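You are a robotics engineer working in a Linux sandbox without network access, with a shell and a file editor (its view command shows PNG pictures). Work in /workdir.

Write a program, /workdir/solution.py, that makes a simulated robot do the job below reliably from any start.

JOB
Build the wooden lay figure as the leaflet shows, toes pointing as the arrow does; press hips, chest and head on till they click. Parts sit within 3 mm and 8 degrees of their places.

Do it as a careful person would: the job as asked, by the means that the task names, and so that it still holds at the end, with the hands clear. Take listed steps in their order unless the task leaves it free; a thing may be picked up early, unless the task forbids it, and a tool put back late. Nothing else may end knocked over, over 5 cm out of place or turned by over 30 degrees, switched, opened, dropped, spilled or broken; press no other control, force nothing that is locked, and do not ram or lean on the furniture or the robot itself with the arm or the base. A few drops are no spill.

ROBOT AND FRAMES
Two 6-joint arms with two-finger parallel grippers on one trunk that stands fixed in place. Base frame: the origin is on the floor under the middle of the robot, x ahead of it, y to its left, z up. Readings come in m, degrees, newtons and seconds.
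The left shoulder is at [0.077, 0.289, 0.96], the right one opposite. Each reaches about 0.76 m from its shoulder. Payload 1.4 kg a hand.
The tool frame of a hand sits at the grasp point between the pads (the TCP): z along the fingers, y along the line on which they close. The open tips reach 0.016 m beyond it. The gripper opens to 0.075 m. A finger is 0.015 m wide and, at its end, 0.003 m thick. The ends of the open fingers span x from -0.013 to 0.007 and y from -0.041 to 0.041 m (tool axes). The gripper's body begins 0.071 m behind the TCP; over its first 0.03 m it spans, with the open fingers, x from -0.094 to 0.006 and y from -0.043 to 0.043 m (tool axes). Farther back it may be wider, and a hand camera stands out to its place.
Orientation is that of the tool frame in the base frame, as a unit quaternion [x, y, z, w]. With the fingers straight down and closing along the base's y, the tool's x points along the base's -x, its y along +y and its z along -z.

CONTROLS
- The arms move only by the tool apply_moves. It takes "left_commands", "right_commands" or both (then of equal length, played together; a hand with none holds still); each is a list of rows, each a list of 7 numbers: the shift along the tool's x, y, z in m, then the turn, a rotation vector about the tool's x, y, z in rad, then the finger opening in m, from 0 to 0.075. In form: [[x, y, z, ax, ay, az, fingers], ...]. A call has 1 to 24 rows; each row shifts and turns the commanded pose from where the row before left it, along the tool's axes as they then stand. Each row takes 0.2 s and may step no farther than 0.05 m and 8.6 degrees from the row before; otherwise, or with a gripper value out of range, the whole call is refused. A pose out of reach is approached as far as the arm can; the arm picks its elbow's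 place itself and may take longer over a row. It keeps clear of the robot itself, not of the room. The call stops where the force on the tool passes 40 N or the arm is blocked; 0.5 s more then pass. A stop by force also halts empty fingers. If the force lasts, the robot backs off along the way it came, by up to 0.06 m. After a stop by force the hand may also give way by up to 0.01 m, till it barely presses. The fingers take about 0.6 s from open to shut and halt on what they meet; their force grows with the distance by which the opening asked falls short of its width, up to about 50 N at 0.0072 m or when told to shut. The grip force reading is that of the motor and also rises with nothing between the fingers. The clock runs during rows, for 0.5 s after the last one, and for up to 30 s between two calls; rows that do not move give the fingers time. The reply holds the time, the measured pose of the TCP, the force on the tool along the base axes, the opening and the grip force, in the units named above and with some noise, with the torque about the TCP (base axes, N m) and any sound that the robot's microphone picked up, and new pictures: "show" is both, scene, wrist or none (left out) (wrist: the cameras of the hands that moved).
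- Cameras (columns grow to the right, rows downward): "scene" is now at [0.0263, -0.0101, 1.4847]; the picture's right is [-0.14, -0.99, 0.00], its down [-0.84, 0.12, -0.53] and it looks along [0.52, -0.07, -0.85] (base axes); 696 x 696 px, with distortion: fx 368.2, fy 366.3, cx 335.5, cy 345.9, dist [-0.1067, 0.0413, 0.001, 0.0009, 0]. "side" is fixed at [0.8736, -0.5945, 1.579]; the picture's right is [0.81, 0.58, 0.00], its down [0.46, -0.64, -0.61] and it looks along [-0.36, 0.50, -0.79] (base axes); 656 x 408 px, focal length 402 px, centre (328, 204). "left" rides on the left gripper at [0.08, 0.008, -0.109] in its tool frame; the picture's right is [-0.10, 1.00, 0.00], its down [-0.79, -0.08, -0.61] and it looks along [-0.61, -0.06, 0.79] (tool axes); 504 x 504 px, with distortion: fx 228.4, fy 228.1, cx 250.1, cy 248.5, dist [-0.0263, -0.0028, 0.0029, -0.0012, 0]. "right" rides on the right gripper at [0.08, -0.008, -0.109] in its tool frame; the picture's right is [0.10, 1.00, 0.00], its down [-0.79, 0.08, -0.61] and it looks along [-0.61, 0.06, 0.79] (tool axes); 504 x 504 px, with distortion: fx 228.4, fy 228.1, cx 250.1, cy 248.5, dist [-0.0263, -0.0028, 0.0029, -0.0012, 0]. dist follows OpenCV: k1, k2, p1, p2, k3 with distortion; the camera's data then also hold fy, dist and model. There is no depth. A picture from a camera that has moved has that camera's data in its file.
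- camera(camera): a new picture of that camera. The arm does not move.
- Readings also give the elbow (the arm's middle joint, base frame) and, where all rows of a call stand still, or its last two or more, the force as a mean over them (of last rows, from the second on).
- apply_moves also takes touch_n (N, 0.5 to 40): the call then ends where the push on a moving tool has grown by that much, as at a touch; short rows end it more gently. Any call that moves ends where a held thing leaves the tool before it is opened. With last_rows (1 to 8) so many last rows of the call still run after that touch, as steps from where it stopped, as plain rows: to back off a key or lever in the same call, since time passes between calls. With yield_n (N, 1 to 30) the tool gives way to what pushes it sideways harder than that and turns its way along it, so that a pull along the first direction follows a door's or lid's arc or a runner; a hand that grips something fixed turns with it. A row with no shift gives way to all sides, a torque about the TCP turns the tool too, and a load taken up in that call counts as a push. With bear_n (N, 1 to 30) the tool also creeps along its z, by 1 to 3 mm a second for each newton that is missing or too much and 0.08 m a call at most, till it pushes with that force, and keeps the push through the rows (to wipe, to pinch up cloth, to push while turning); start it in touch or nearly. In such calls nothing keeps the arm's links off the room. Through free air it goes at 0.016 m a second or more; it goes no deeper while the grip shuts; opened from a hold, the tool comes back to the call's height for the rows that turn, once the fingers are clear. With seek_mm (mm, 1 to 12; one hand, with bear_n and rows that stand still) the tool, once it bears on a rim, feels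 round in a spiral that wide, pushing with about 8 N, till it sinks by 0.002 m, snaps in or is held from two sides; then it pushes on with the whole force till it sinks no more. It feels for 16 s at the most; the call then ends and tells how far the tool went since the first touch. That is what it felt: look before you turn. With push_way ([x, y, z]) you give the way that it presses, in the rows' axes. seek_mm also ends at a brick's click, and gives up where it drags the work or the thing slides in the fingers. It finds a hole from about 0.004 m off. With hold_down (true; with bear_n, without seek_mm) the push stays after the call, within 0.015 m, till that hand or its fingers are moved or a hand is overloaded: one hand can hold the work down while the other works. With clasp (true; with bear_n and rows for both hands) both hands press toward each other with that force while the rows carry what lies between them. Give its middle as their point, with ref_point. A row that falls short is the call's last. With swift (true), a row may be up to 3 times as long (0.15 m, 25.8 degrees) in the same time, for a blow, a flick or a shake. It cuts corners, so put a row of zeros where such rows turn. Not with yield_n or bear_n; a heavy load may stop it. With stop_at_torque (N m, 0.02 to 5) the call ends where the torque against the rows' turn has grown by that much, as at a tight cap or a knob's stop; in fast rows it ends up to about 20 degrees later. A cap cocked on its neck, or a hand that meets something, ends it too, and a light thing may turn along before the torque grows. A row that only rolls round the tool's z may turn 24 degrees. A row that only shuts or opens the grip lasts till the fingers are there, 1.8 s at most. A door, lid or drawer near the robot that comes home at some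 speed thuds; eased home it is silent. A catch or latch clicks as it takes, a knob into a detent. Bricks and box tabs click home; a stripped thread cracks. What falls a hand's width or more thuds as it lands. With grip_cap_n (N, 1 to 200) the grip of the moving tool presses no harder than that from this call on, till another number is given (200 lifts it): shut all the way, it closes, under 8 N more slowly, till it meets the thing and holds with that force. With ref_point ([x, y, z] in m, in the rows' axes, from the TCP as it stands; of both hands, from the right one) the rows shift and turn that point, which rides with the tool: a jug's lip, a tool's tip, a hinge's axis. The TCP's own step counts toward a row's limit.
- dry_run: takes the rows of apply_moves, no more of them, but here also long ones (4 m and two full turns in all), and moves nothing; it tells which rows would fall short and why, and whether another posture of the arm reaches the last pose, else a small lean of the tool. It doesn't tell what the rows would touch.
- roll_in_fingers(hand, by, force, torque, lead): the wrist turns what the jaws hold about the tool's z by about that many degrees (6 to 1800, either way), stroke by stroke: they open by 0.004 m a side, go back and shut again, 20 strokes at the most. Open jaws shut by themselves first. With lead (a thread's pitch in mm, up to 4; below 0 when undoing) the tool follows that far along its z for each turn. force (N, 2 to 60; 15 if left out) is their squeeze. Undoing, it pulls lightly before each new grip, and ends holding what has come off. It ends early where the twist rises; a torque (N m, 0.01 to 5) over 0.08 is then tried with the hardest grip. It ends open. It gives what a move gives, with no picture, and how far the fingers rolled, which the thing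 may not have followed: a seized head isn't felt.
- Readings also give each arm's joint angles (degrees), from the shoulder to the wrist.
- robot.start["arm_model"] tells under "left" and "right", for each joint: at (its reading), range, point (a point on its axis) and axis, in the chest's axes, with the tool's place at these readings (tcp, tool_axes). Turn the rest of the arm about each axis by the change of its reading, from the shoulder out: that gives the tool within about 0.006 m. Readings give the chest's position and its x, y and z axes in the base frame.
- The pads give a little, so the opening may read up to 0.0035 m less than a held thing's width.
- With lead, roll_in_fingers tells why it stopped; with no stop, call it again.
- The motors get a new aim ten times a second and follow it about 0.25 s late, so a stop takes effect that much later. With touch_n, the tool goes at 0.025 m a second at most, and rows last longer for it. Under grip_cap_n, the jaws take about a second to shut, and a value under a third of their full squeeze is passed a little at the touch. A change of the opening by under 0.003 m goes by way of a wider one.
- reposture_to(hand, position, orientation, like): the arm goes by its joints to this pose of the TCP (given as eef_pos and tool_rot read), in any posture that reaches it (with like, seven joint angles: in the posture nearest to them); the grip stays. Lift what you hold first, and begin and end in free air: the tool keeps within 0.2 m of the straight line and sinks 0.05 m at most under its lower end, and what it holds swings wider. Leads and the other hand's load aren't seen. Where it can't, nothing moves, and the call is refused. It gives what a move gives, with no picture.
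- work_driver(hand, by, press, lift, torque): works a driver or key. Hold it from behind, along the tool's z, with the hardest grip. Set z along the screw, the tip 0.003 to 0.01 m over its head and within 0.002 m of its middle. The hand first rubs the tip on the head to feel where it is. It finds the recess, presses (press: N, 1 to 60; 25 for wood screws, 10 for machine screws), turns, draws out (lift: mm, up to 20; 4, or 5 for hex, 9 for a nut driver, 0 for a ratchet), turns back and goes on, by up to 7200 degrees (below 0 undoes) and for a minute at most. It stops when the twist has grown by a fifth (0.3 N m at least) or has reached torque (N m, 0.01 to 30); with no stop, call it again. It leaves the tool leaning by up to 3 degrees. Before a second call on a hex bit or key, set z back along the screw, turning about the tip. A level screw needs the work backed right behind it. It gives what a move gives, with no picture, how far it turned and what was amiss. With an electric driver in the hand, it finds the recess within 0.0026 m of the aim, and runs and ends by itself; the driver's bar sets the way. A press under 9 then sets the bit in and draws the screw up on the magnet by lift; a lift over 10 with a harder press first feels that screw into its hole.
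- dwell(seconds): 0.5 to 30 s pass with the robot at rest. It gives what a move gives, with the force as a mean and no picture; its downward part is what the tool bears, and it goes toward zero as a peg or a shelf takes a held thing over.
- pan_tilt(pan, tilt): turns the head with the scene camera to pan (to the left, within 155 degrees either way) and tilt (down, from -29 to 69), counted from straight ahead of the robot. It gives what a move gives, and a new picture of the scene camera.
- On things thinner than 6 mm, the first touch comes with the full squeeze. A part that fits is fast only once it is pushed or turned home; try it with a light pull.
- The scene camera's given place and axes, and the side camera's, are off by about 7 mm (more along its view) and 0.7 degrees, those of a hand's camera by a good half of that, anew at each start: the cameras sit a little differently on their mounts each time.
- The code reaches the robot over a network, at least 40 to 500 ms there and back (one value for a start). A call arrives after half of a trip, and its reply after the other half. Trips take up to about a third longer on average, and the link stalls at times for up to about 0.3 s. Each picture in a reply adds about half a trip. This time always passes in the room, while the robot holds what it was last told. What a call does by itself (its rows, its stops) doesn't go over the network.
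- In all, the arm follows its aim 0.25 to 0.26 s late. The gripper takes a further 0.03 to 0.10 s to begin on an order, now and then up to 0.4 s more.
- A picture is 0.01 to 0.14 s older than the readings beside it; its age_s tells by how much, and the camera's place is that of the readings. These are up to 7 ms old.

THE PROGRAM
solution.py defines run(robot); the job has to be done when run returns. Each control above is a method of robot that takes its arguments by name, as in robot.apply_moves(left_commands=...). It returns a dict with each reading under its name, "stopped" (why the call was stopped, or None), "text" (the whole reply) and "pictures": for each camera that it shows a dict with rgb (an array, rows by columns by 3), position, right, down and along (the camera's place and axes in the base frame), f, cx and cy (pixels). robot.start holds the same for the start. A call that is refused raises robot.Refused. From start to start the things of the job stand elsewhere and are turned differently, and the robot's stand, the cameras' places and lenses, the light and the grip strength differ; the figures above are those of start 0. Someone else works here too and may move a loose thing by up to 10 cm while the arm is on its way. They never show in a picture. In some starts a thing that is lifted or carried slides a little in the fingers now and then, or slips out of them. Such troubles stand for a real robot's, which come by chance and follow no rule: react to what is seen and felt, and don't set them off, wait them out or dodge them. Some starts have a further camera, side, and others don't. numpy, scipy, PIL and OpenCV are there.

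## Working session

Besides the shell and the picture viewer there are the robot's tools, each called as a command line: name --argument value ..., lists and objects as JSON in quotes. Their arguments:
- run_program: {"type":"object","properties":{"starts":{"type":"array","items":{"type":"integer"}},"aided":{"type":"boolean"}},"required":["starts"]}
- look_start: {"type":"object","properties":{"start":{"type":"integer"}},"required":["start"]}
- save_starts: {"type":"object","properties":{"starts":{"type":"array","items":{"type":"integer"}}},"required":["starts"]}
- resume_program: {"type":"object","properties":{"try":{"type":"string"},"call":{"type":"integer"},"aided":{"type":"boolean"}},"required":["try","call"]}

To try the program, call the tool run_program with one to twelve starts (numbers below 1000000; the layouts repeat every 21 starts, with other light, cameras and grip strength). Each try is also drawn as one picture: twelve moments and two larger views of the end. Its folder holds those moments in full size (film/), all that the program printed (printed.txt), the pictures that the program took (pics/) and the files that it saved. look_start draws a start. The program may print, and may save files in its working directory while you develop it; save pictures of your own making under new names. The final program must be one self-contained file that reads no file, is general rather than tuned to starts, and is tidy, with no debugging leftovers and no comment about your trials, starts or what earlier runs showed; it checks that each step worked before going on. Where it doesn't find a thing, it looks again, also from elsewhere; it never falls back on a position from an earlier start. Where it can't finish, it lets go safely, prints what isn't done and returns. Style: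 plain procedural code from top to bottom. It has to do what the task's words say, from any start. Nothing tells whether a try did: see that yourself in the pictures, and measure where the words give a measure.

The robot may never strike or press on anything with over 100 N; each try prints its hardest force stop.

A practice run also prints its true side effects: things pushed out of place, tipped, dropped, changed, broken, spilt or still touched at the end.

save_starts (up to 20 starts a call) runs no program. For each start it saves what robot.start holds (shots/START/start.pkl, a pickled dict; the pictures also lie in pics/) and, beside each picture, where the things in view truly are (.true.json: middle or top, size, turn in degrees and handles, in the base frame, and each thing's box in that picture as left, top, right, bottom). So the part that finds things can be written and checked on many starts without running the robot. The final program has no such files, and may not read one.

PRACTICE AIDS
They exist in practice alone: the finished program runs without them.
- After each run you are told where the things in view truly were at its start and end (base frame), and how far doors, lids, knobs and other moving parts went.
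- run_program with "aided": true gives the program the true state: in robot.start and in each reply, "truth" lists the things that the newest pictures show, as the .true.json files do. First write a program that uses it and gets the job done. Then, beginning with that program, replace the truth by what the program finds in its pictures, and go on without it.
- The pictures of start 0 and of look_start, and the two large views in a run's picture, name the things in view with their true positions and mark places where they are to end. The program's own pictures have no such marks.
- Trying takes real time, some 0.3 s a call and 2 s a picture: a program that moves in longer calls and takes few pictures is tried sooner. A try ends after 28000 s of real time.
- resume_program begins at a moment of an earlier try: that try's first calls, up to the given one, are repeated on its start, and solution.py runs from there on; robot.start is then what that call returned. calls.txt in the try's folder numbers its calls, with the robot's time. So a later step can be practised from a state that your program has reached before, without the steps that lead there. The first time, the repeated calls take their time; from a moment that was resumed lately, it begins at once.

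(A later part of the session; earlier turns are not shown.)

```bash
cd /workdir && cat src/60_space.py src/65_motion.py
```

```text
# ---------------------------------------------------------------------------------------------------- free space

PEGS = np.array([(x, y, 3, 3) for x, y in [(-95, 340), (-175, 340), (-95, 210), (-175, 210), (-167, -332)]
                 + [(-67, -140 - 50 * i) for i in range(6)]]) * MM
LEAFLET_RIM = np.vstack([chain(LEAFLET[0][a], LEAFLET[0][b], .006, .012) for a, b in ((0, 4), (4, 5), (5, 1))])
TRUNK = [slab((740, -200, 165, -415, 415), (905, -200, 165, -415, 415)), slab((900, -60, 60, -60, 60), (1550, -60, 60, -60, 60))]
ARM_GAP, TRAVEL_GAP, LEAST_GAP = .025, .02, .003
HOME = {h: joints_for(h, shift(SHOULDER[h]) @ turn(Z, SIDE[h] * 35 * DEG) @ shift(.25, 0, .14) @ aimed(0, 45 * DEG)) for h in HANDS}


def held(hand):
    return next((t for t in world.things if t.state == 'held' and t.parent == hand), None)


def room_spheres(ignore=()):
    return np.vstack([present_spheres(ignore), moved(pose(world.mat), np.r_[PEGS, LEAFLET_RIM])])


def arm_at(hand, q, opening):
    """An arm at one or more postures, as spheres that include the gap that the other arm has to keep."""
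    return arm_spheres(hand, true_frames(hand, q), opening).reshape(-1, 4) + [0, 0, 0, ARM_GAP]


def strain(hand, q):
    """A cost that grows near the joints' limits and is infinite beyond them."""
    q = q - world.x[six(OFFSETS[hand])]
    spare = np.nan_to_num(np.minimum(q - LOWEST, HIGHEST - q), nan=-1)
    cost = np.exp(-spare / (np.array([8, 8, 14, 6, 10, 10]) * DEG)).sum(-1) * 2 + .25 * (q[..., 4] ** 2 + .3 * q[..., 5] ** 2)
    return np.where((spare > 0).all(-1), cost, np.inf)


def outside(piece, points):
    planes = piece[1].astype(np.float32)
    return (planes[:, :3] @ points.reshape(-1, 3).T.astype(np.float32) + planes[:, 3:]).max(0).reshape(points.shape[:-1])


def table_gap(points):
    """How far points lie from the leaflet, and above the table and any lost thing that may stand on it."""
    unseen = max([0] + [t.shape.spheres[:, Z].max() for t in world.things if t.state == 'lost'])
    return np.minimum(points[..., Z] - level(points) - unseen, outside(LEAFLET, apply(inverse(pose(world.mat)), points)))


def clearance(hand, q, opening, spheres, load=NOTHING):
    """For each posture, the smallest gap of the arm and its load to the room and to the spheres."""
    if len(q) > 300:
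        return np.concatenate([clearance(hand, some, opening, spheres, load) for some in np.array_split(q, 2)])
    F = true_frames(hand, q)
    cargo = moved(F[:, -1], load)
    coarse = np.concatenate([arm_spheres(hand, F, opening)[:, :-8], cargo], 1)
    gap = (norm(coarse[..., :3] - SHOULDER[hand]) - coarse[..., 3]).min(1) - .08
    for piece in TRUNK:
        gap = np.minimum(gap, (outside(piece, coarse[..., :3]) - coarse[..., 3]).min(1))
    gap = np.minimum(gap, (table_gap(cargo[..., :3]) - cargo[..., 3]).min(1, initial=.05))
    for link, pieces in [(6, hand_pieces(hand, opening))] + [(i, [piece]) for i, piece in ARM_PIECES]:
        corners = np.vstack([c for c, _ in pieces])
        allowance = np.where((link == 6) & (corners[:, Z] > 0), 2 * MM, -4 * MM) + (link == 1)
        gap = np.minimum(gap, (table_gap(apply(F[:, link], corners)) + allowance).min(1))
        corners = np.r_[corners, load[:, :3]] if link == 6 else corners
        middle, half = (corners.max(0) + corners.min(0)) / 2, np.ptp(corners, axis=0) / 2
        centres = apply(F[:, link], middle)
        squares = np.square(centres).sum(1)[:, None] - 2 * centres @ spheres[:, :3].T + np.square(spheres[:, :3]).sum(1)
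        n, m = np.nonzero(squares < np.square(norm(half) + spheres[:, 3] + .03))
        local = np.einsum('ni,nij->nj', spheres[m, :3] - F[n, link, :3, 3], F[n, link, :3, :3])
        near = (abs(local - middle) - half).max(1, initial=-1) < spheres[m, 3] + .04
        n, local, radii = n[near], local[near], spheres[m[near], 3]
        gaps = [(planes[:, :3] @ local.T + planes[:, 3:]).max(0) for _, planes in pieces]
        gaps += [norm(local - s[:3]) - s[3] for s in load if link == 6]
        np.minimum.at(gap, n, np.min(gaps, axis=0) - radii)
    return gap


def pose_costs(hand, tools, opening, spheres):
    """The cost of tool poses by strain and tightness; infinite where they are out of reach or touch something."""
    q = solve(hand, tools)
    cost = strain(hand, q)
    ok = np.isfinite(cost)
    if ok.any():
        gap = clearance(hand, q[ok], opening, spheres)
        cost[ok] += np.where(gap > LEAST_GAP, 2 * np.exp((LEAST_GAP - gap) / .005), np.inf)
    return cost


def sweep_length(a, b):
    """Roughly how far the farthest part of an arm travels between postures."""
    return norm((a - b) * [.55, .55, .45, .25, .19, .13])


def route(hand, goal, opening):
    """Postures by which the arm reaches the goal, clear of everything."""
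    thing, other = held(hand), OTHER[hand]
    load = moved(inverse(pose(hand)) @ pose(thing), thing.shape.spheres) if thing else NOTHING
    spheres = np.vstack([room_spheres([thing]), arm_at(other, true_joints(other), world.opening[other])])
    ends = np.array([true_joints(hand), goal])
    tools = true_frames(hand, ends)[:, -1]
    inward = unit((SHOULDER[hand] - tools[:, :3, 3]) * [1, 1, 0])
    vias = [solve(hand, shift(UP * up + inward * back) @ tools @ shift(0, 0, -out))
            for up, back, out in grid([0, .05, .12, .2], [0, .1], [0, .06])[1:]]
    vias += [solve(hand, shift(SHOULDER[hand]) @ turn(Z, swing * DEG) @ shift(r, 0, z) @ aimed(0, 45 * DEG))[None]
             for swing, r, z in grid(np.arange(-60, 61, 20), [.26, .38], [-.03, .08, .2])]
    vias = np.vstack(vias + [HOME[hand]])
    vias = vias[np.isfinite(strain(hand, vias))]
    nodes = np.r_[ends, vias[clearance(hand, vias, opening, spheres, load) > TRAVEL_GAP / 2]]
    end_gaps = clearance(hand, ends, opening, spheres, load)
    off_mat = ~on_mat(true_frames(hand, nodes)[:, -1, :3, 3]) * (.3 if thing else 0)
    lengths = sweep_length(nodes[:, None], nodes) + .05 + off_mat + off_mat[:, None]
    checked = set()
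    while True:
        total, before = dijkstra(lengths, indices=0, return_predecessors=True)
        if not np.isfinite(total[1]):
            raise Setback(f'the {hand} arm has no free way')
        path = [1]
        while path[0]:
            path.insert(0, before[path[0]])
        for a, b in [edge for edge in zip(path, path[1:]) if edge not in checked]:
            q = np.linspace(nodes[a], nodes[b], int(sweep_length(nodes[a], nodes[b]) / .012) + 2)
            wanted = np.minimum((end_gaps + .2 * sweep_length(q[:, None], ends)).min(1) - 2 * MM, TRAVEL_GAP)
            if (clearance(hand, q, opening, spheres, load) < wanted).any():
                lengths[a, b] = lengths[b, a] = np.inf
                break
            checked.add((a, b))
        else:
            return nodes[path[1:]]


# ---------------------------------------------------------------------------------------------------- moving

SHAKE = np.outer([1, 1, -.8, -.8, .6, .6, -.45, -.45, .3, .3, -.15, -.15, 0], np.array([.5, .5, -.5, -.7, 1.2, 1.5]) * DEG)


def read_pose(reply, hand):
    T = shift(reply[hand + '_eef_pos'])
    T[:3, :3] = Rotation.from_quat(reply[hand + '_tool_rot']).as_matrix()
    return T


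def note(reply):
    """Takes a reply's readings into the estimate."""
    for hand in HANDS:
        q = joints_for(hand, read_pose(reply, hand))
        if not np.isfinite(q).all():
            a, s = np.array(reply[hand + '_joint angles']), -SIDE[hand]
            q = np.array([s * a[0], a[1], a[3], a[4], s * (a[5] - 90), s * a[6]]) * DEG
        age_play(hand, q - world.joints.get(hand, q))
        world.joints[hand], world.opening[hand] = q, reply[hand + '_opening']
    world.reply = reply
    return reply


def command(hand, q, push=None):
    """What to ask of the soft joints for the true posture q, with the tool pushing with the given force."""
    F = frames(hand, q)
    twists = joint_twists(F)
    push = world.push[hand] if push is None else push
    torques = push @ twists[:3] + np.cross(F[-1, :3, 3], push) @ twists[3:]
    return q - world.x[six(OFFSETS[hand])] - world.x[six(PLAYS[hand])] + torques / STIFFNESS


def play(hand, commands, opening=None, pace=1., **options):
    """Leads the arm's command through these joint angles, each taking one row or as many as it needs."""
    world.grip[hand] = world.grip[hand] if opening is None else float(np.clip(opening, 0, WIDEST))
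    path = [world.aim[hand]]
    for q in commands:
        if not np.isfinite(q).all():
            raise Setback(f'the {hand} arm cannot reach')
        tools = frames(hand, np.linspace(path[-1], q, 9))[:, -1]
        steps = np.array([difference(a, b) for a, b in zip(tools[1:], tools)])
        count = int(8 * max(norm(steps[:, :3]).max() / .045, norm(steps[:, 3:]).max() / (8 * DEG)) / pace) + 1
        path += list(np.linspace(path[-1], q, count + 1)[1:])
    tools = frames(hand, np.array(path))[:, -1]
    rows = [[*difference(step, np.eye(4)).tolist(), world.grip[hand]] for step in inverse(tools[:-1]) @ tools[1:]]
    for i in range(0, len(rows), 24):
        reply = note(world.robot.apply_moves(**{hand + '_commands': rows[i:i + 24]}, **options))
        if reply['stopped']:
            world.aim[hand] = world.joints[hand]
            raise Setback(f'the {hand} arm was stopped: {reply["stopped"]}')
    world.aim[hand] = path[-1]


def set_fingers(hand, opening, **options):
    play(hand, [world.aim[hand]], opening, **options)


def travel(hand, goal, opening=None):
    """Takes the arm to a posture by a free way."""
    wide = max(world.opening[hand], opening or 0)
    if wide > world.opening[hand] and clearance(hand, true_joints(hand)[None], wide, room_spheres())[0] < LEAST_GAP:
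        wide, opening = world.opening[hand], None
    way = route(hand, goal, wide)
    play(hand, [command(hand, q) for q in np.repeat(way, 2, axis=0)[:-1]], opening)
    if sweep_length(true_joints(hand), goal) > .025:
        world.aim[hand] = world.joints[hand]
        raise Setback(f'the {hand} arm did not arrive')


def line(hand, start, end, step=.015):
    """Postures along a straight way between two tool poses."""
    change = difference(end, start)
    count = int(max(norm(change[:3]), .2 * norm(change[3:])) / step) + 1
    return solve(hand, np.array([nudged(start, change * k / count) for k in range(1, count + 1)]))


def glide(hand, tool, opening=None, step=.015):
    """Moves the tool straight to a pose."""
    play(hand, [command(hand, q) for q in line(hand, pose(hand), tool, step)], opening)


def settle(hand, tool, shake=1.):
    """Brings the tool exactly to a nearby pose, shaking the joints out of their friction."""
    play(hand, command(hand, solve(hand, tool)) + shake * SHAKE)


def go_home(hand):
    if sweep_length(true_joints(hand), HOME[hand]) > .03:
        travel(hand, HOME[hand], None if held(hand) else WIDEST)


def look(*cameras):
    """New views from the scene camera or from the given hands, with the arms at rest."""
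    rows = {h + '_commands': [[0.] * 6 + [world.grip[h]]] for h in HANDS if h in cameras or 'scene' in cameras}
    reply = note(world.robot.apply_moves(**rows, show='scene' if 'scene' in cameras else 'wrist'))
    return [classify(new_view(camera, reply['pictures'][camera])) for camera in cameras]


def viewpoint(hand, target, preference, spheres, screens=(), probes=None):
    """The posture that shows a target to the hand's camera; preference(directions, distances) is a further cost."""
    swing, tilt, below, distance = grid(np.arange(-90, 91, 15) * DEG, np.arange(-15, 76, 10) * DEG,
                                        np.array([8, 20, 30]) * DEG, [.14, .18, .22, .28, .35, .45]).T
    tools = aimed(heading(target - SHOULDER[hand]) + swing, tilt)
    directions = (tools @ turn(Y, -below))[:, :3, Z]
    eyes = target - directions * distance[:, None]
    q = solve(hand, shift(eyes) @ tools @ shift(-LENS[hand]))
    cost = strain(hand, q) + preference(directions, distance) + (30 * DEG - below)
    order = np.argsort(cost)[:np.isfinite(cost).sum()]
    for some in np.array_split(order, len(order) // 60 + 1):
        for i in some[clearance(hand, q[some], WIDEST, spheres) > TRAVEL_GAP] if len(some) else ():
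            if not screened(eyes[i], target[None] if probes is None else probes, screens, .004).any():
                return q[i]
    raise Setback(f'the {hand} hand has no place to look from')
```

```bash
cd /workdir && cat src/70_plan.py src/75_survey.py
```

```text
# ---------------------------------------------------------------------------------------------------- planning grips

PADS = np.array([(0, 0, 7), (2, 0, 12.5)]) * MM
TILTS = np.r_[np.arange(-180, 180, 15), 8, 22, 38, 49, 55] * DEG
SPARE, APPROACH, HOVER, ENGAGED = .02, .055, .025, .012
REGRIP_COST = 5


def leaflet_steps():
    """What goes where, in the leaflet's order. length is how far the rod or pin stands out beyond the seat."""
    def step(kind, base, seat, length, press=False):
        return Record(kind=kind, base=next(t for t in world.things if t.kind == base), seat=seat, length=length,
                      press=press, thing=None)
    legs = [step(kind, 'stand', rod @ shift(0, 0, z), LEG_ROD_LENGTH - z)
            for kind, z in (('foot', 0), ('shin', .013), ('knee', .0622), ('thigh', .0762)) for rod in LEG_RODS]
    trunk = [step('hips', 'stand', shift(0, 0, .150), .013, True), step('waist', 'hips', shift(0, 0, .030), .026),
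             step('chest', 'hips', shift(0, 0, .0437), .0123, True), step('head', 'chest', shift(0, 0, .0533), .011, True)]
    arms = [step(kind, 'chest', rod @ shift(0, 0, z), ARM_ROD_LENGTH - z)
            for kind, z in (('upper arm', .009), ('forearm', .051), ('hand', .086)) for rod in ARM_RODS]
    return legs + trunk + arms


def alike(shape):
    """The turns that leave a shape as it is."""
    turns = turn(Z, np.linspace(0, 2 * np.pi, shape.ways or 24, endpoint=False))
    return np.r_[turns, turns @ shift(0, 0, shape.height) @ turn(X, np.pi)] if shape.flips else turns


def grips_of(thing):
    """For each place to grip a thing: tool poses in its frame, by symmetry and tilt, and their costs.
    A foot may also be taken askew, as the closing fingers turn it straight."""
    grips = []
    for point, azimuths, width in thing.shape.grips:
        azimuths = azimuths or (range(0, 360 // thing.shape.ways, 15) if thing.shape.ways else [0])
        azimuth, tilt, pad = grid(np.array(azimuths) * DEG, TILTS, [0, 1]).T
        at, tools = shift(np.array(point) * MM), aimed(azimuth, tilt) @ shift(-PADS[pad.astype(int)])
        holds = alike(thing.shape)[:, None] @ at @ tools
        for askew in (0, 20, 35, 50) if thing.kind == 'foot' and pose(thing)[Z, Z] > .9 else (0,):
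            takes = at @ turn(Z, np.array([[askew], [-askew]]) * DEG) @ tools if askew else holds
            grips.append(Record(width=width * MM, opening=width * MM + SPARE + .4 * askew * MM, takes=takes, holds=holds,
                                cost=.7 * pad + (askew / 30) ** 2))
    return grips


def worst_costs(hand, stations, opening, spheres):
    """The highest cost, by strain and tightness, met at a series of stations, each an array of tool poses.
    It is infinite where one is out of reach or touches something."""
    postures = np.zeros((len(stations),) + stations[0].shape[:-2] + (6,))
    strains, tightness = np.zeros((2,) + postures.shape[1:-1])
    for q, tools in zip(postures, stations):
        ok = np.isfinite(strains)
        q[ok] = solve(hand, tools[ok])
        strains[ok] = np.maximum(strains[ok], strain(hand, q[ok]))
    for q in postures:
        ok = np.isfinite(strains + tightness)
        if ok.any():
            gap = clearance(hand, q[ok], opening, spheres)
            tightness[ok] = np.maximum(tightness[ok], np.where(gap > LEAST_GAP, 2 * np.exp((LEAST_GAP - gap) / .005), np.inf))
    return strains + tightness


def pick_costs(hand, thing, T, tools, opening):
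    """The costs of taking up, or of putting down, a thing that rests at T with these tool poses."""
    spheres = np.vstack([room_spheres([thing]), moved(T, thing.shape.spheres) - [0, 0, 0, LEAST_GAP]])
    tools = T @ tools
    stations = [tools, tools @ shift(0, 0, -APPROACH), tools @ shift(0, 0, -APPROACH / 2), shift(UP * .03) @ tools]
    return worst_costs(hand, stations, opening, spheres)


def thread_costs(hand, thing, step, tools, width):
    """The costs of threading a thing held with these tool poses, and how far above its seat it has to be let go."""
    seat, spheres, opening = pose(step.base) @ step.seat, room_spheres([thing]), width + SPARE / 2
    engaged = 0 if step.press else max(step.length - ENGAGED, 0)
    heights = np.linspace(step.length + HOVER, engaged, 4)
    cost = worst_costs(hand, [seat @ shift(0, 0, z) @ tools for z in heights], opening, spheres)
    drop, going = np.full(cost.shape, engaged, float), np.isfinite(cost)
    for z in np.array([100, 80, 60, 45, 35, 25, 15, 8, 2]) * MM:
        if z < engaged:
            going[going] = worst_costs(hand, [seat @ shift(0, 0, z) @ tools[going]], opening, spheres) < cost[going] + 2
            drop[going] = z
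    ok = np.isfinite(cost)
    freed = seat @ shift(drop[ok, None] * UP) @ tools[ok]
    cost[ok] = np.maximum(cost[ok], worst_costs(hand, [freed @ shift(0, 0, -z) for z in (.02, .04)], opening, spheres))
    lean = np.arccos(np.clip(-(seat @ tools)[..., Z, Z], -1, 1))
    return cost + drop / .02 + step.press * (lean / (25 * DEG)) ** 2, drop


def free_spots(ignore, radius, count):
    """Places on the mat with room round them, spread over where the hands work best."""
    spots = grid(np.arange(.32, .6, .02), np.arange(-.4, .41, .02), [MAT_TOP])
    spheres = np.vstack([room_spheres(ignore), moved(pose(world.mat), chain((.09, 0, 0), (.09, .4, 0), .04, .02))])
    room = (norm(spots[:, None, :2] - spheres[:, :2]) - spheres[:, 3]).min(1) - radius
    wishes = [(.43, -.17), (.43, .17), (.44, -.3), (.44, .3), (.54, -.12), (.54, .12)][:count]
    cost = np.where(on_mat(spots, -radius - .025) & (room > .012), .3 * np.exp(-room / .025), np.inf)
    return [spots[(cost + norm(spots[:, :2] - wish)).argmin()] for wish in wishes if np.isfinite(cost.min())]


def best_move(ways, takes, puts):
    """The cheapest of the hands and grips, given the costs of taking and of putting for each of them."""
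    best = Record(cost=np.inf)
    for (hand, grip), take, put in zip(ways, takes, puts):
        cost = take.min(0) + put + grip.cost
        k = cost.argmin()
        if cost[k] < best.cost:
            i = take[:, k].argmin()
            best = Record(cost=cost[k], hand=hand, width=grip.width, opening=grip.opening, take=grip.takes[i, k],
                          hold=grip.holds[i % len(grip.holds), k], rest=None)
    return best


def plan_move(thing, put_costs):
    """How to take a thing to its goal, if need be by way of a rest from which it can be gripped better."""
    ways = [(hand, grip) for grip in grips_of(thing) for hand in HANDS]
    takes = [pick_costs(hand, thing, pose(thing), g.takes, g.opening) + shunned(thing, hand, g.takes) for hand, g in ways]
    puts = [put_costs(hand, g) for hand, g in ways]
    best = best_move(ways, takes, puts)
    upright = turn(Z, np.arange(0, 360 // thing.shape.ways, 30) * DEG if thing.shape.ways else np.zeros(1))
    for orientations in upright, turn(Z, np.arange(0, 360, 45) * DEG) @ turn(X, np.pi / 2):
        if best.cost < REGRIP_COST + 3 or thing.kind == 'stand' or (orientations is not upright and np.isfinite(best.cost)):
            break
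        for spot in free_spots([thing], .02, 4):
            rests = shift(spot) @ laid_down(thing.shape, orientations)
            costs = {(hand, g.width): [pick_costs(hand, thing, rest, g.holds, g.opening) for rest in rests]
                     for hand, g in ways if g.takes is g.holds}
            for i, rest in enumerate(rests):
                there = [costs[hand, g.width][i] for hand, g in ways]
                first = best_move(ways, takes, [cost.min(0) for cost in there])
                first.cost = (first.cost + best_move(ways, there, puts).cost) / 2 + REGRIP_COST
                if first.cost < best.cost:
                    best, first.rest = first, rest
    return best


def shunned(thing, hand, tools):
    """A cost for grips like those that have failed on this thing."""
    cost = np.zeros(tools.shape[:-2])
    for failed_hand, failed in thing.failed_grips:
        cost += 3 * (failed_hand == hand) * np.exp(-norm((pose(thing) @ tools - failed)[..., :3, Z]) / .4)
    return cost


def plan_step(steps):
    """The best next move for the open steps of one kind; with two alike, the other is kept in mind."""
    things = [t for t in world.things if t.kind == steps[0].kind and t.state == 'loose']
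    known = {}

    def put_costs(j, hand, grip):
        if (j, hand, grip.width) not in known:
            known[j, hand, grip.width] = thread_costs(hand, things[0], steps[j], grip.holds, grip.width)[0].min(0)
        return known[j, hand, grip.width]
    moves = [[plan_move(t, partial(put_costs, j)) for j in range(len(steps))] for t in things]
    costs = np.minimum([[move.cost for move in row] for row in moves], 100)
    pairs = costs[::-1, ::-1] if costs.shape == (2, 2) else 0
    i, j = np.unravel_index((1.01 * costs + pairs).argmin(), costs.shape)
    if not np.isfinite(moves[i][j].cost):
        raise Setback(f'no grip takes the {steps[0].kind} to its place')
    return things[i], steps[j], moves[i][j]


# ---------------------------------------------------------------------------------------------------- looking round

SURVEY = {'right': [(-.12, -.36, -35, 55), (.08, -.3, 10, 40), (.05, -.12, 40, 50), (-.14, -.14, -20, 70), (-.1, .05, 20, 45)],
          'left': [(-.12, .36, 35, 55), (-.03, .25, -35, 45), (-.16, .12, 20, 70), (-.03, -.02, -10, 40), (-.14, -.14, -25, 50)]}


def look_down(hand, target, swing, dip, distance):
    """A view of a place on the table, from about this side, this steeply and this far."""
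    wish = aimed(heading(target - SHOULDER[hand]) + swing, np.pi / 2 - dip)[:3, Z]
    other = OTHER[hand]
    spheres = np.vstack([room_spheres(), arm_at(other, true_joints(other), WIDEST)])
    travel(hand, viewpoint(hand, target, lambda d, r: 5 * norm(d - wish) + 12 * abs(r - distance), spheres), WIDEST)
    return look(hand)[0]


def fit_in_turn(views, sources, rounds):
    """Fits views that were taken one after the other, with the arms moving in between."""
    for view in views:
        for hand in HANDS:
            age_play(hand, np.ones(6))
        fit_outlines([view], sources, rounds)
    for hand in HANDS:
        age_play(hand, np.full(6, 3))
    for view in views:
        place_camera(view)


def survey():
    """Finds the mat and all the parts, and with them the errors of the arms and cameras."""
    for hand in HANDS:
        go_home(hand)
    note(world.robot.pan_tilt(pan=-5, tilt=55))
    scene, = look('scene')
    T, _ = find_mat([scene], on_plane(.6, 0, 0), np.arange(-70, 71, 3) * DEG, .35, .01)
    anchor(world.mat, 'fixed', None, T, spread([15, 15, 0], [0, 0, 2]))
    views = [scene]
    for hand, places in SURVEY.items():
        views += [look_down(hand, apply(T, np.array([x, y, 0])), swing * DEG, dip * DEG, .3) for x, y, swing, dip in places]
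        go_home(hand)
    balance(views)
    views = [classify(view) for view in views]
    recognise(views[:1], world.things[:1])
    loosen(world.things[0], spread([8, 8, 0], 0))
    sources = fingertips, mat_edges, features
    fit_in_turn(views, sources, 8)
    for _ in range(2):
        for thing in world.things:
            thing.state = 'lost'
        recognise(views, world.things)
        world.P[:len(ROBOT_DOUBT), :len(ROBOT_DOUBT)] += np.diag((ROBOT_DOUBT / 3) ** 2)
        loosen(world.mat, spread([5, 5, 0], [0, 0, .5]))
        for thing in present():
            loosen(thing, spread([3, 3, 0], 0))
        fit_in_turn(views, sources, 5)


def hunt(views, thing, sigma):
    """Moves a thing's estimate, by about sigma at most, to where its outline best matches the wood in the views."""
    bare = [cv2.GaussianBlur(view.material[BARE], (0, 0), 1.5) for view in views]
    axes, pivot = pose(thing.parent)[:3, :3], shift(thing.shape.middle)
    for scale in 1, .6, .3, .15:
        steps = world.random.normal(size=(500, 6)) * sigma * scale * np.linspace(0, 1.5, 500)[:, None]
        middle, score = (pose(thing) @ pivot)[:3, 3], -np.square(steps / (sigma + 1e-9)).sum(1) * 20
        for view, image in zip(views, bare):
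            for f in [f for f in features(view) if f.thing is thing and f.material in (LIGHT, DARK)]:
                points = f.points + (steps[:, None, :3] + np.cross(steps[:, None, 3:], (f.points - middle) @ axes)) @ axes.T
                pixels = project(view, points.reshape(-1, 3))[0].reshape(len(steps), -1, 2)
                score += (sample(image, pixels + 2 * f.normals) - sample(image, pixels - 2 * f.normals)).sum(1)
        thing.T = nudged(thing.T @ pivot, steps[score.argmax()]) @ inverse(pivot)


def refit(views, *doubts):
    """Fits the views, allowing each (thing, sigma) to have moved that much or, if need be, much more.
    Returns the things that cannot be fitted; the estimate then stays as it was."""
    def saved():
        return world.x.copy(), world.P.copy(), [thing.T for thing, _ in doubts]

    def restore(state):
        world.x, world.P = state[0].copy(), state[1].copy()
        for (thing, _), T in zip(doubts, state[2]):
            thing.T = T
        for view in views:
            place_camera(view)

    before, tries, wide = saved(), [], [False] * len(doubts)
    for _ in range(2):
        restore(before)
        for (thing, sigma), search in zip(doubts, wide):
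            if search:
                hunt(views, thing, 10 * sigma)
            loosen(thing, sigma * (5 if search else 1), apply(thing.T, thing.shape.middle))
        fit_outlines(views)
        shown, shares = np.array([support(thing, views) for thing, _ in doubts]).T
        shares[shown < 8] = 1
        tries.append((shares.sum(), shares, saved()))
        wide = shares < .8
        if not wide.any():
            break
    _, shares, state = max(tries, key=lambda t: t[0])
    misfits = [thing for (thing, _), share in zip(doubts, shares) if share < .55]
    restore(before if misfits else state)
    return misfits


def confirm(views, *doubts):
    for thing in refit(views, *doubts):
        raise Setback(f'the {thing.kind} is not where it should be')
```

```bash
cd /workdir && cat src/80_act.py dev/hooks.py dev/aid.py tools/build.py
```

```text
# ---------------------------------------------------------------------------------------------------- handling

ON_TABLE, IN_FINGERS = spread([.7, .7, 0], [0, 0, .7]), spread([.5, .2, .5], [.6, 1.2, .6])
STAND_WEIGHT = 5.5


def grasp_of(thing):
    """The pose of the tool that holds a thing, in the thing's frame."""
    return inverse(pose(thing)) @ pose(thing.parent)


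def pick(thing, move):
    hand = move.hand
    go_home(OTHER[hand])
    thing.failed_grips.append((hand, pose(thing) @ move.take))
    travel(hand, solve(hand, pose(thing) @ move.take @ shift(0, 0, -APPROACH)), move.opening)
    confirm(look(hand), (thing, ON_TABLE))
    glide(hand, pose(thing) @ move.take @ shift(0, 0, -.006), move.opening)
    refit(look(hand), (thing, ON_TABLE))
    settle(hand, pose(thing) @ move.take)
    set_fingers(hand, 0)
    if not max(move.width - .006, .0015) < world.opening[hand] < move.width + .004:
        raise Setback(f'the fingers did not shut on the {thing.kind}')
    anchor(thing, 'held', hand, pose(hand) @ inverse(move.hold), spread([1.5, .6, 1.5], 3), PADS[0])
    world.push[hand] = UP * STAND_WEIGHT * (thing.kind == 'stand')
    glide(hand, shift(UP * .03) @ pose(hand), step=.008)
    refit(look(hand), (thing, IN_FINGERS))
    thing.failed_grips.pop()


def let_go(hand, opening):
    world.push[hand] = np.zeros(3)
    play(hand, [command(hand, true_joints(hand))] * 2)
    set_fingers(hand, opening)


def put_down(thing, rest, opening):
    hand, turns = thing.parent, alike(thing.shape)
    goal = rest @ turns[pick_costs(hand, thing, rest, turns @ grasp_of(thing), opening).argmin()]
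    travel(hand, solve(hand, shift(UP * .03) @ goal @ grasp_of(thing)))
    refit(look(hand), (thing, IN_FINGERS))
    glide(hand, shift(UP * .004) @ goal @ grasp_of(thing), step=.008)
    world.push[hand] = np.zeros(3)
    settle(hand, shift(UP * -.002) @ goal @ grasp_of(thing), .6)
    let_go(hand, opening)
    set_loose(thing, goal, 3, 5)
    glide(hand, pose(hand) @ shift(0, 0, -APPROACH))
    refit(look(hand), (thing, ON_TABLE))


def thread(thing, step, width):
    hand, watcher, stand, turns = thing.parent, OTHER[thing.parent], world.things[0], alike(thing.shape)
    costs, drops = thread_costs(hand, thing, step, turns @ grasp_of(thing), width)
    k = costs.argmin()
    if not np.isfinite(costs[k]):
        raise Setback(f'the {thing.kind} is held too awkwardly')

    def tool_at(z):
        return pose(step.base) @ step.seat @ shift(0, 0, z) @ turns[k] @ grasp_of(thing)

    def mouth():
        return (inverse(pose(step.base) @ step.seat) @ pose(thing) @ inverse(turns[k]))[:3, 3]

    tip = pose(step.base) @ step.seat @ shift(0, 0, step.length)
    way = solve(hand, np.array([tool_at(step.length + HOVER), tool_at(drops[k]), tool_at(drops[k]) @ shift(0, 0, -.04)]))
    F = true_frames(hand, solve(hand, tool_at(step.length)))
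    across = unit(np.cross(tip[:3, Z], tip[:3, 3] - apply(F[-1], LENS[hand])))
    spheres = np.vstack([room_spheres(), arm_at(hand, np.r_[way, [true_joints(hand)]], width)])
    screens = [(F[-1], piece) for piece in hand_pieces(hand, width)] + [(F[i], piece) for i, piece in ARM_PIECES]
    travel(watcher, viewpoint(watcher, tip[:3, 3], lambda d, r: 12 * r - 6 * abs(d @ across) + 2 * abs(d[:, Z] + .3), spheres,
                              screens, apply(tip, grid([0], [0], [-.025, -.008]))), WIDEST)
    travel(hand, way[0])
    for attempt in range(14):
        confirm(look(hand, watcher), (thing, IN_FINGERS), (stand, ON_TABLE))
        at = mouth()
        trace('mouth', at * 1e3 - [0, 0, step.length * 1e3])
        if at[Z] < step.length - min(.005, step.length / 3) and norm(at[:2]) < .002:
            break
        if at[Z] < step.length + .001:
            glide(hand, shift(tip[:3, Z] * (step.length + .005 - at[Z])) @ pose(hand))
            settle(hand, tool_at(step.length + .004))
        elif at[Z] > step.length + .008 or norm(at[:2]) > .0015:
            settle(hand, tool_at(step.length + .004))
        else:
            heights = step.length + np.linspace(.003, -.01, 14)
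            shakes = SHAKE[0] * .6 * np.r_[np.tile([1, 1, -1, -1], 3), 0, 0][:, None]
            play(hand, [command(hand, solve(hand, tool_at(z))) + s for z, s in zip(heights, shakes)])
    else:
        raise Setback(f'the {thing.kind} did not find its rod')
    if step.press:
        for force in 5, 10, 15, 20, 25, 30, 35:
            world.push[hand] = -UP * force
            play(hand, [command(hand, solve(hand, tool_at(mouth()[Z] - .002)))] * 3, pace=.3)
            trace('press', force, mouth() * 1e3, world.reply[hand + '_contact_force'], world.reply['text'][-300:])
            if 'click' in world.reply['text']:
                break
    else:
        glide(hand, tool_at(drops[k]), step=.01)
    trace('down', mouth() * 1e3, drops[k], world.reply[hand + '_contact_force'])
    let_go(hand, width + SPARE / 2)
    anchor(thing, 'mounted', step.base, pose(step.base) @ step.seat @ turns[k], spread([.4, .4, 1.5], [1, 1, 4 * (thing.shape.ways > 0)]))
    step.thing = thing
    loosen(stand, spread([3, 3, 0], [0, 0, 3]))
    glide(hand, pose(hand) @ shift(0, 0, -.04))
    refit(look(hand, watcher), (thing, IN_FINGERS), (stand, ON_TABLE))
    trace('seated', difference(inverse(pose(step.base) @ step.seat) @ pose(thing) @ inverse(turns[k]), np.eye(4)) / spread(1, 1))


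def place_stand():
    stand = world.things[0]
    spots = grid(np.arange(.38, .54, .01), np.arange(-.12, .121, .01), [MAT_TOP])
    spheres = room_spheres([stand])
    room = (norm(spots[:, None, :2] - spheres[:, :2]) - spheres[:, 3]).min(1) - .062
    cost = np.where(on_mat(spots, -.068) & (room > .008), .1 * np.exp(-room / .02) + norm(spots[:, :2] - [.42, 0]), np.inf)
    rests = [shift(spots[cost.argmin()]) @ turn(Z, yaw * DEG) for yaw in (-90, 90)]
    moves = [plan_move(stand, lambda hand, g: pick_costs(hand, stand, rest, g.holds, g.opening).min(0)) for rest in rests]
    k = np.argmin([move.cost for move in moves])
    trace('stand to', rests[k][:3, 3], cost.min(), moves[k].cost)
    pick(stand, moves[k])
    put_down(stand, rests[k], moves[k].opening)


def run(robot):
    world.robot, world.joints, world.opening, world.random = robot, {}, {}, np.random.default_rng(0)
    start_estimate()
    note(robot.start)
    world.aim, world.grip, world.push = dict(world.joints), {h: WIDEST for h in HANDS}, {h: np.zeros(3) for h in HANDS}
    world.tint = {camera: np.ones(3) for camera in MOUNTS}
    world.mount = {h: inverse(read_pose(robot.start, h)) @ camera_pose(robot.start['pictures'][h]) for h in HANDS}
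    world.steps = leaflet_steps()
    survey()
    place_stand()
    build()


def build():
    while any(step.thing is None for step in world.steps):
        kind = next(step.kind for step in world.steps if step.thing is None)
        thing, step, move = plan_step([step for step in world.steps if step.kind == kind and step.thing is None])
        pick(thing, move)
        if move.rest is None:
            thread(thing, step, move.width)
        else:
            put_down(thing, move.rest, move.opening)
    for hand in HANDS:
        go_home(hand)


# ==== development hooks (not part of the final program) ====
import pickle as _pk, time as _tm, os as _os, sys as _sys, traceback as _tb
cv2.setNumThreads(1)
np.set_printoptions(precision=2, suppress=True, linewidth=220, legacy='1.25')
_D = Record(n=0, depth=0, save=True, t0=_tm.time(), snap=0)
def trace(*a):
    print(f"[{_D.n:4d} {getattr(world, 'reply', {}).get('time', 0):6.0f}s cpu{_tm.process_time():4.0f}]" + '  ' * _D.depth, *a, flush=True)
class _Logged:
    def __init__(s, robot):
        s.robot, s.start, s.Refused = robot, robot.start, robot.Refused; _os.makedirs('log', exist_ok=True); s.keep('start', {}, robot.start)
    def keep(s, name, kw, r):
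        if not _D.save: return
        e = {k: v for k, v in r.items() if k != 'pictures'}
        e['pictures'] = {c: dict(p, rgb=cv2.imencode('.png', np.ascontiguousarray(p['rgb'], np.uint8))[1]) for c, p in (r.get('pictures') or {}).items() if c != 'side'}
        _pk.dump((name, kw, e), open(f'log/{_D.n:04d}.pkl', 'wb'))
    def __getattr__(s, name):
        def call(**kw):
            r = getattr(s.robot, name)(**kw); _D.n += 1; s.keep(name, kw, r)
            snd = [l for l in r.get('text', '').split('\n') if 'sound' in l or 'heard' in l]
            if snd or r.get('stopped'): trace('   ', snd, r.get('stopped'))
            return r
        return call
def _snapshot(name, args):
    if _D.save:
        _pk.dump(({k: v for k, v in vars(world).items() if k not in ('robot', 'reply')}, args), open(f'log/{_D.n:04d}_{name}.snap', 'wb'))
def _say(a):
    if hasattr(a, 'kind') and hasattr(a, 'state'): return f'{a.kind}@{np.round(pose(a)[:3, 3], 3).tolist()}' + (f' lean{np.degrees(np.arccos(np.clip(pose(a)[2, 2], -1, 1))):.0f}')
    if hasattr(a, 'hold'): return f"{a.hand} cost {a.cost:.1f} tilt {np.degrees(np.arccos(np.clip(-a.hold[2, 2], -1, 1))):.0f}" + (' REST' if a.rest is not None else '')
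    return a if isinstance(a, str) else ''
def _wrap(name):
    f = globals()[name]
    def g(*a, **k):
        trace(name, *[_say(x) for x in a]); _snapshot(name, a); _D.depth += 1
        try: return f(*a, **k)
        except Setback as e: trace('SETBACK', e); raise
        finally: _D.depth -= 1
    globals()[name] = g
for _n in ('survey', 'place_stand', 'pick', 'put_down', 'thread', 'recover', 'search', 'press', 'inspect'):
    if _n in globals(): _wrap(_n)
def _draw(v, k=1.5):
    im = cv2.resize((255 * (v.rgb[..., ::-1] / 255.) ** .7).astype(np.uint8), None, fx=k, fy=k, interpolation=cv2.INTER_CUBIC)
    for f in features(v):
        for p in np.round(((f.pixels + .5) * k - .5) * 16).astype(np.int32): cv2.circle(im, (int(p[0]), int(p[1])), 9, (0, 255, 0) if f.material is not None else (255, 0, 255), -1, cv2.LINE_AA, 4)
    return im[::-1, ::-1] if v.camera != 'scene' else im
_refit = refit
def refit(views, *doubts, **k):
    try: return _refit(views, *doubts, **k)
    finally:
        trace('  fit', '+'.join(v.camera[0] for v in views), *[f'{t.kind} {support(t, views)[0]:.0f}/{support(t, views)[1]:.2f}' for t, _ in doubts], *[f'open {world.opening[h] * 1e3:.1f}' for h in HANDS if held(h)])
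        for v in views:
            place_camera(v); cv2.imwrite(f'log/{_D.n:04d}_{v.camera}.jpg', _draw(v))
_survey = survey
def survey():
    _survey(); trace(*[_say(t) if t.state != 'lost' else t.kind + ' LOST' for t in world.things])
    for h in HANDS: trace(h, world.x[six(OFFSETS[h])] / DEG, world.x[six(TOOLS[h])][:3] * 1e3)
_run = run
def run(robot):
    try: _run(_Logged(robot))
    except Exception: _tb.print_exc(file=_sys.stdout)
    import resource; trace('end; real', round(_tm.time() - _D.t0), 'MB', resource.getrusage(resource.RUSAGE_SELF).ru_maxrss // 1024)
_KIND={'figure stand':'stand','waist ball':'waist','wooden foot':'foot','wooden shin':'shin','knee ball':'knee','wooden thigh':'thigh','wooden upper arm':'upper arm','wooden forearm':'forearm','wooden hand':'hand'}
_survey2=survey
def survey():
    _survey2()
    TT=[]
    for t in world.robot.start['truth']:
        k=_KIND[t['name']]; T=on_plane(t['centre'][0],t['centre'][1],t['yaw']*DEG,t['foot_top_z'][0]); TT.append((k,T@shift(0,.009,0) if k=='foot' else T))
    M=np.array([apply(pose(t),t.shape.middle) for t in present()])
    for t in world.things:
        if t.kind in [k for k,_ in TT]: t.state='lost'
    for k,T in TT:
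        d=M-apply(T,SHAPES[k].middle); d=d[norm(d[:,:2]).argmin()]*[1,1,0]
        set_loose(next(t for t in world.things if t.kind==k and t.state=='lost'),shift(d if norm(d)<.025 else 0*d)@T,3,3)
_ps=place_stand
def place_stand():
    T=pose(world.things[0])
    if norm(T[:2,3]-[.43,0])>.07 or abs(T[0,0])>.45: _ps()
import glob,sys,re
src=''.join(open(f).read() for f in sorted(glob.glob('/workdir/src/*.py'))).rstrip()+'\n'
open('/workdir/dev/core.py','w').write(src+'\n\ndef trace(*a): print(*a)\n')
open('/workdir/dev/full.py','w').write(src+open('/workdir/dev/hooks.py').read())
if 'dev' in sys.argv: open('/workdir/solution.py','w').write(src+open('/workdir/dev/hooks.py').read()+''.join(open(f).read() for f in sys.argv[2:]))
if 'final' in sys.argv: open('/workdir/solution.py','w').write(re.sub(r'(?m)^ *trace\(.*\)\n','',src))
```

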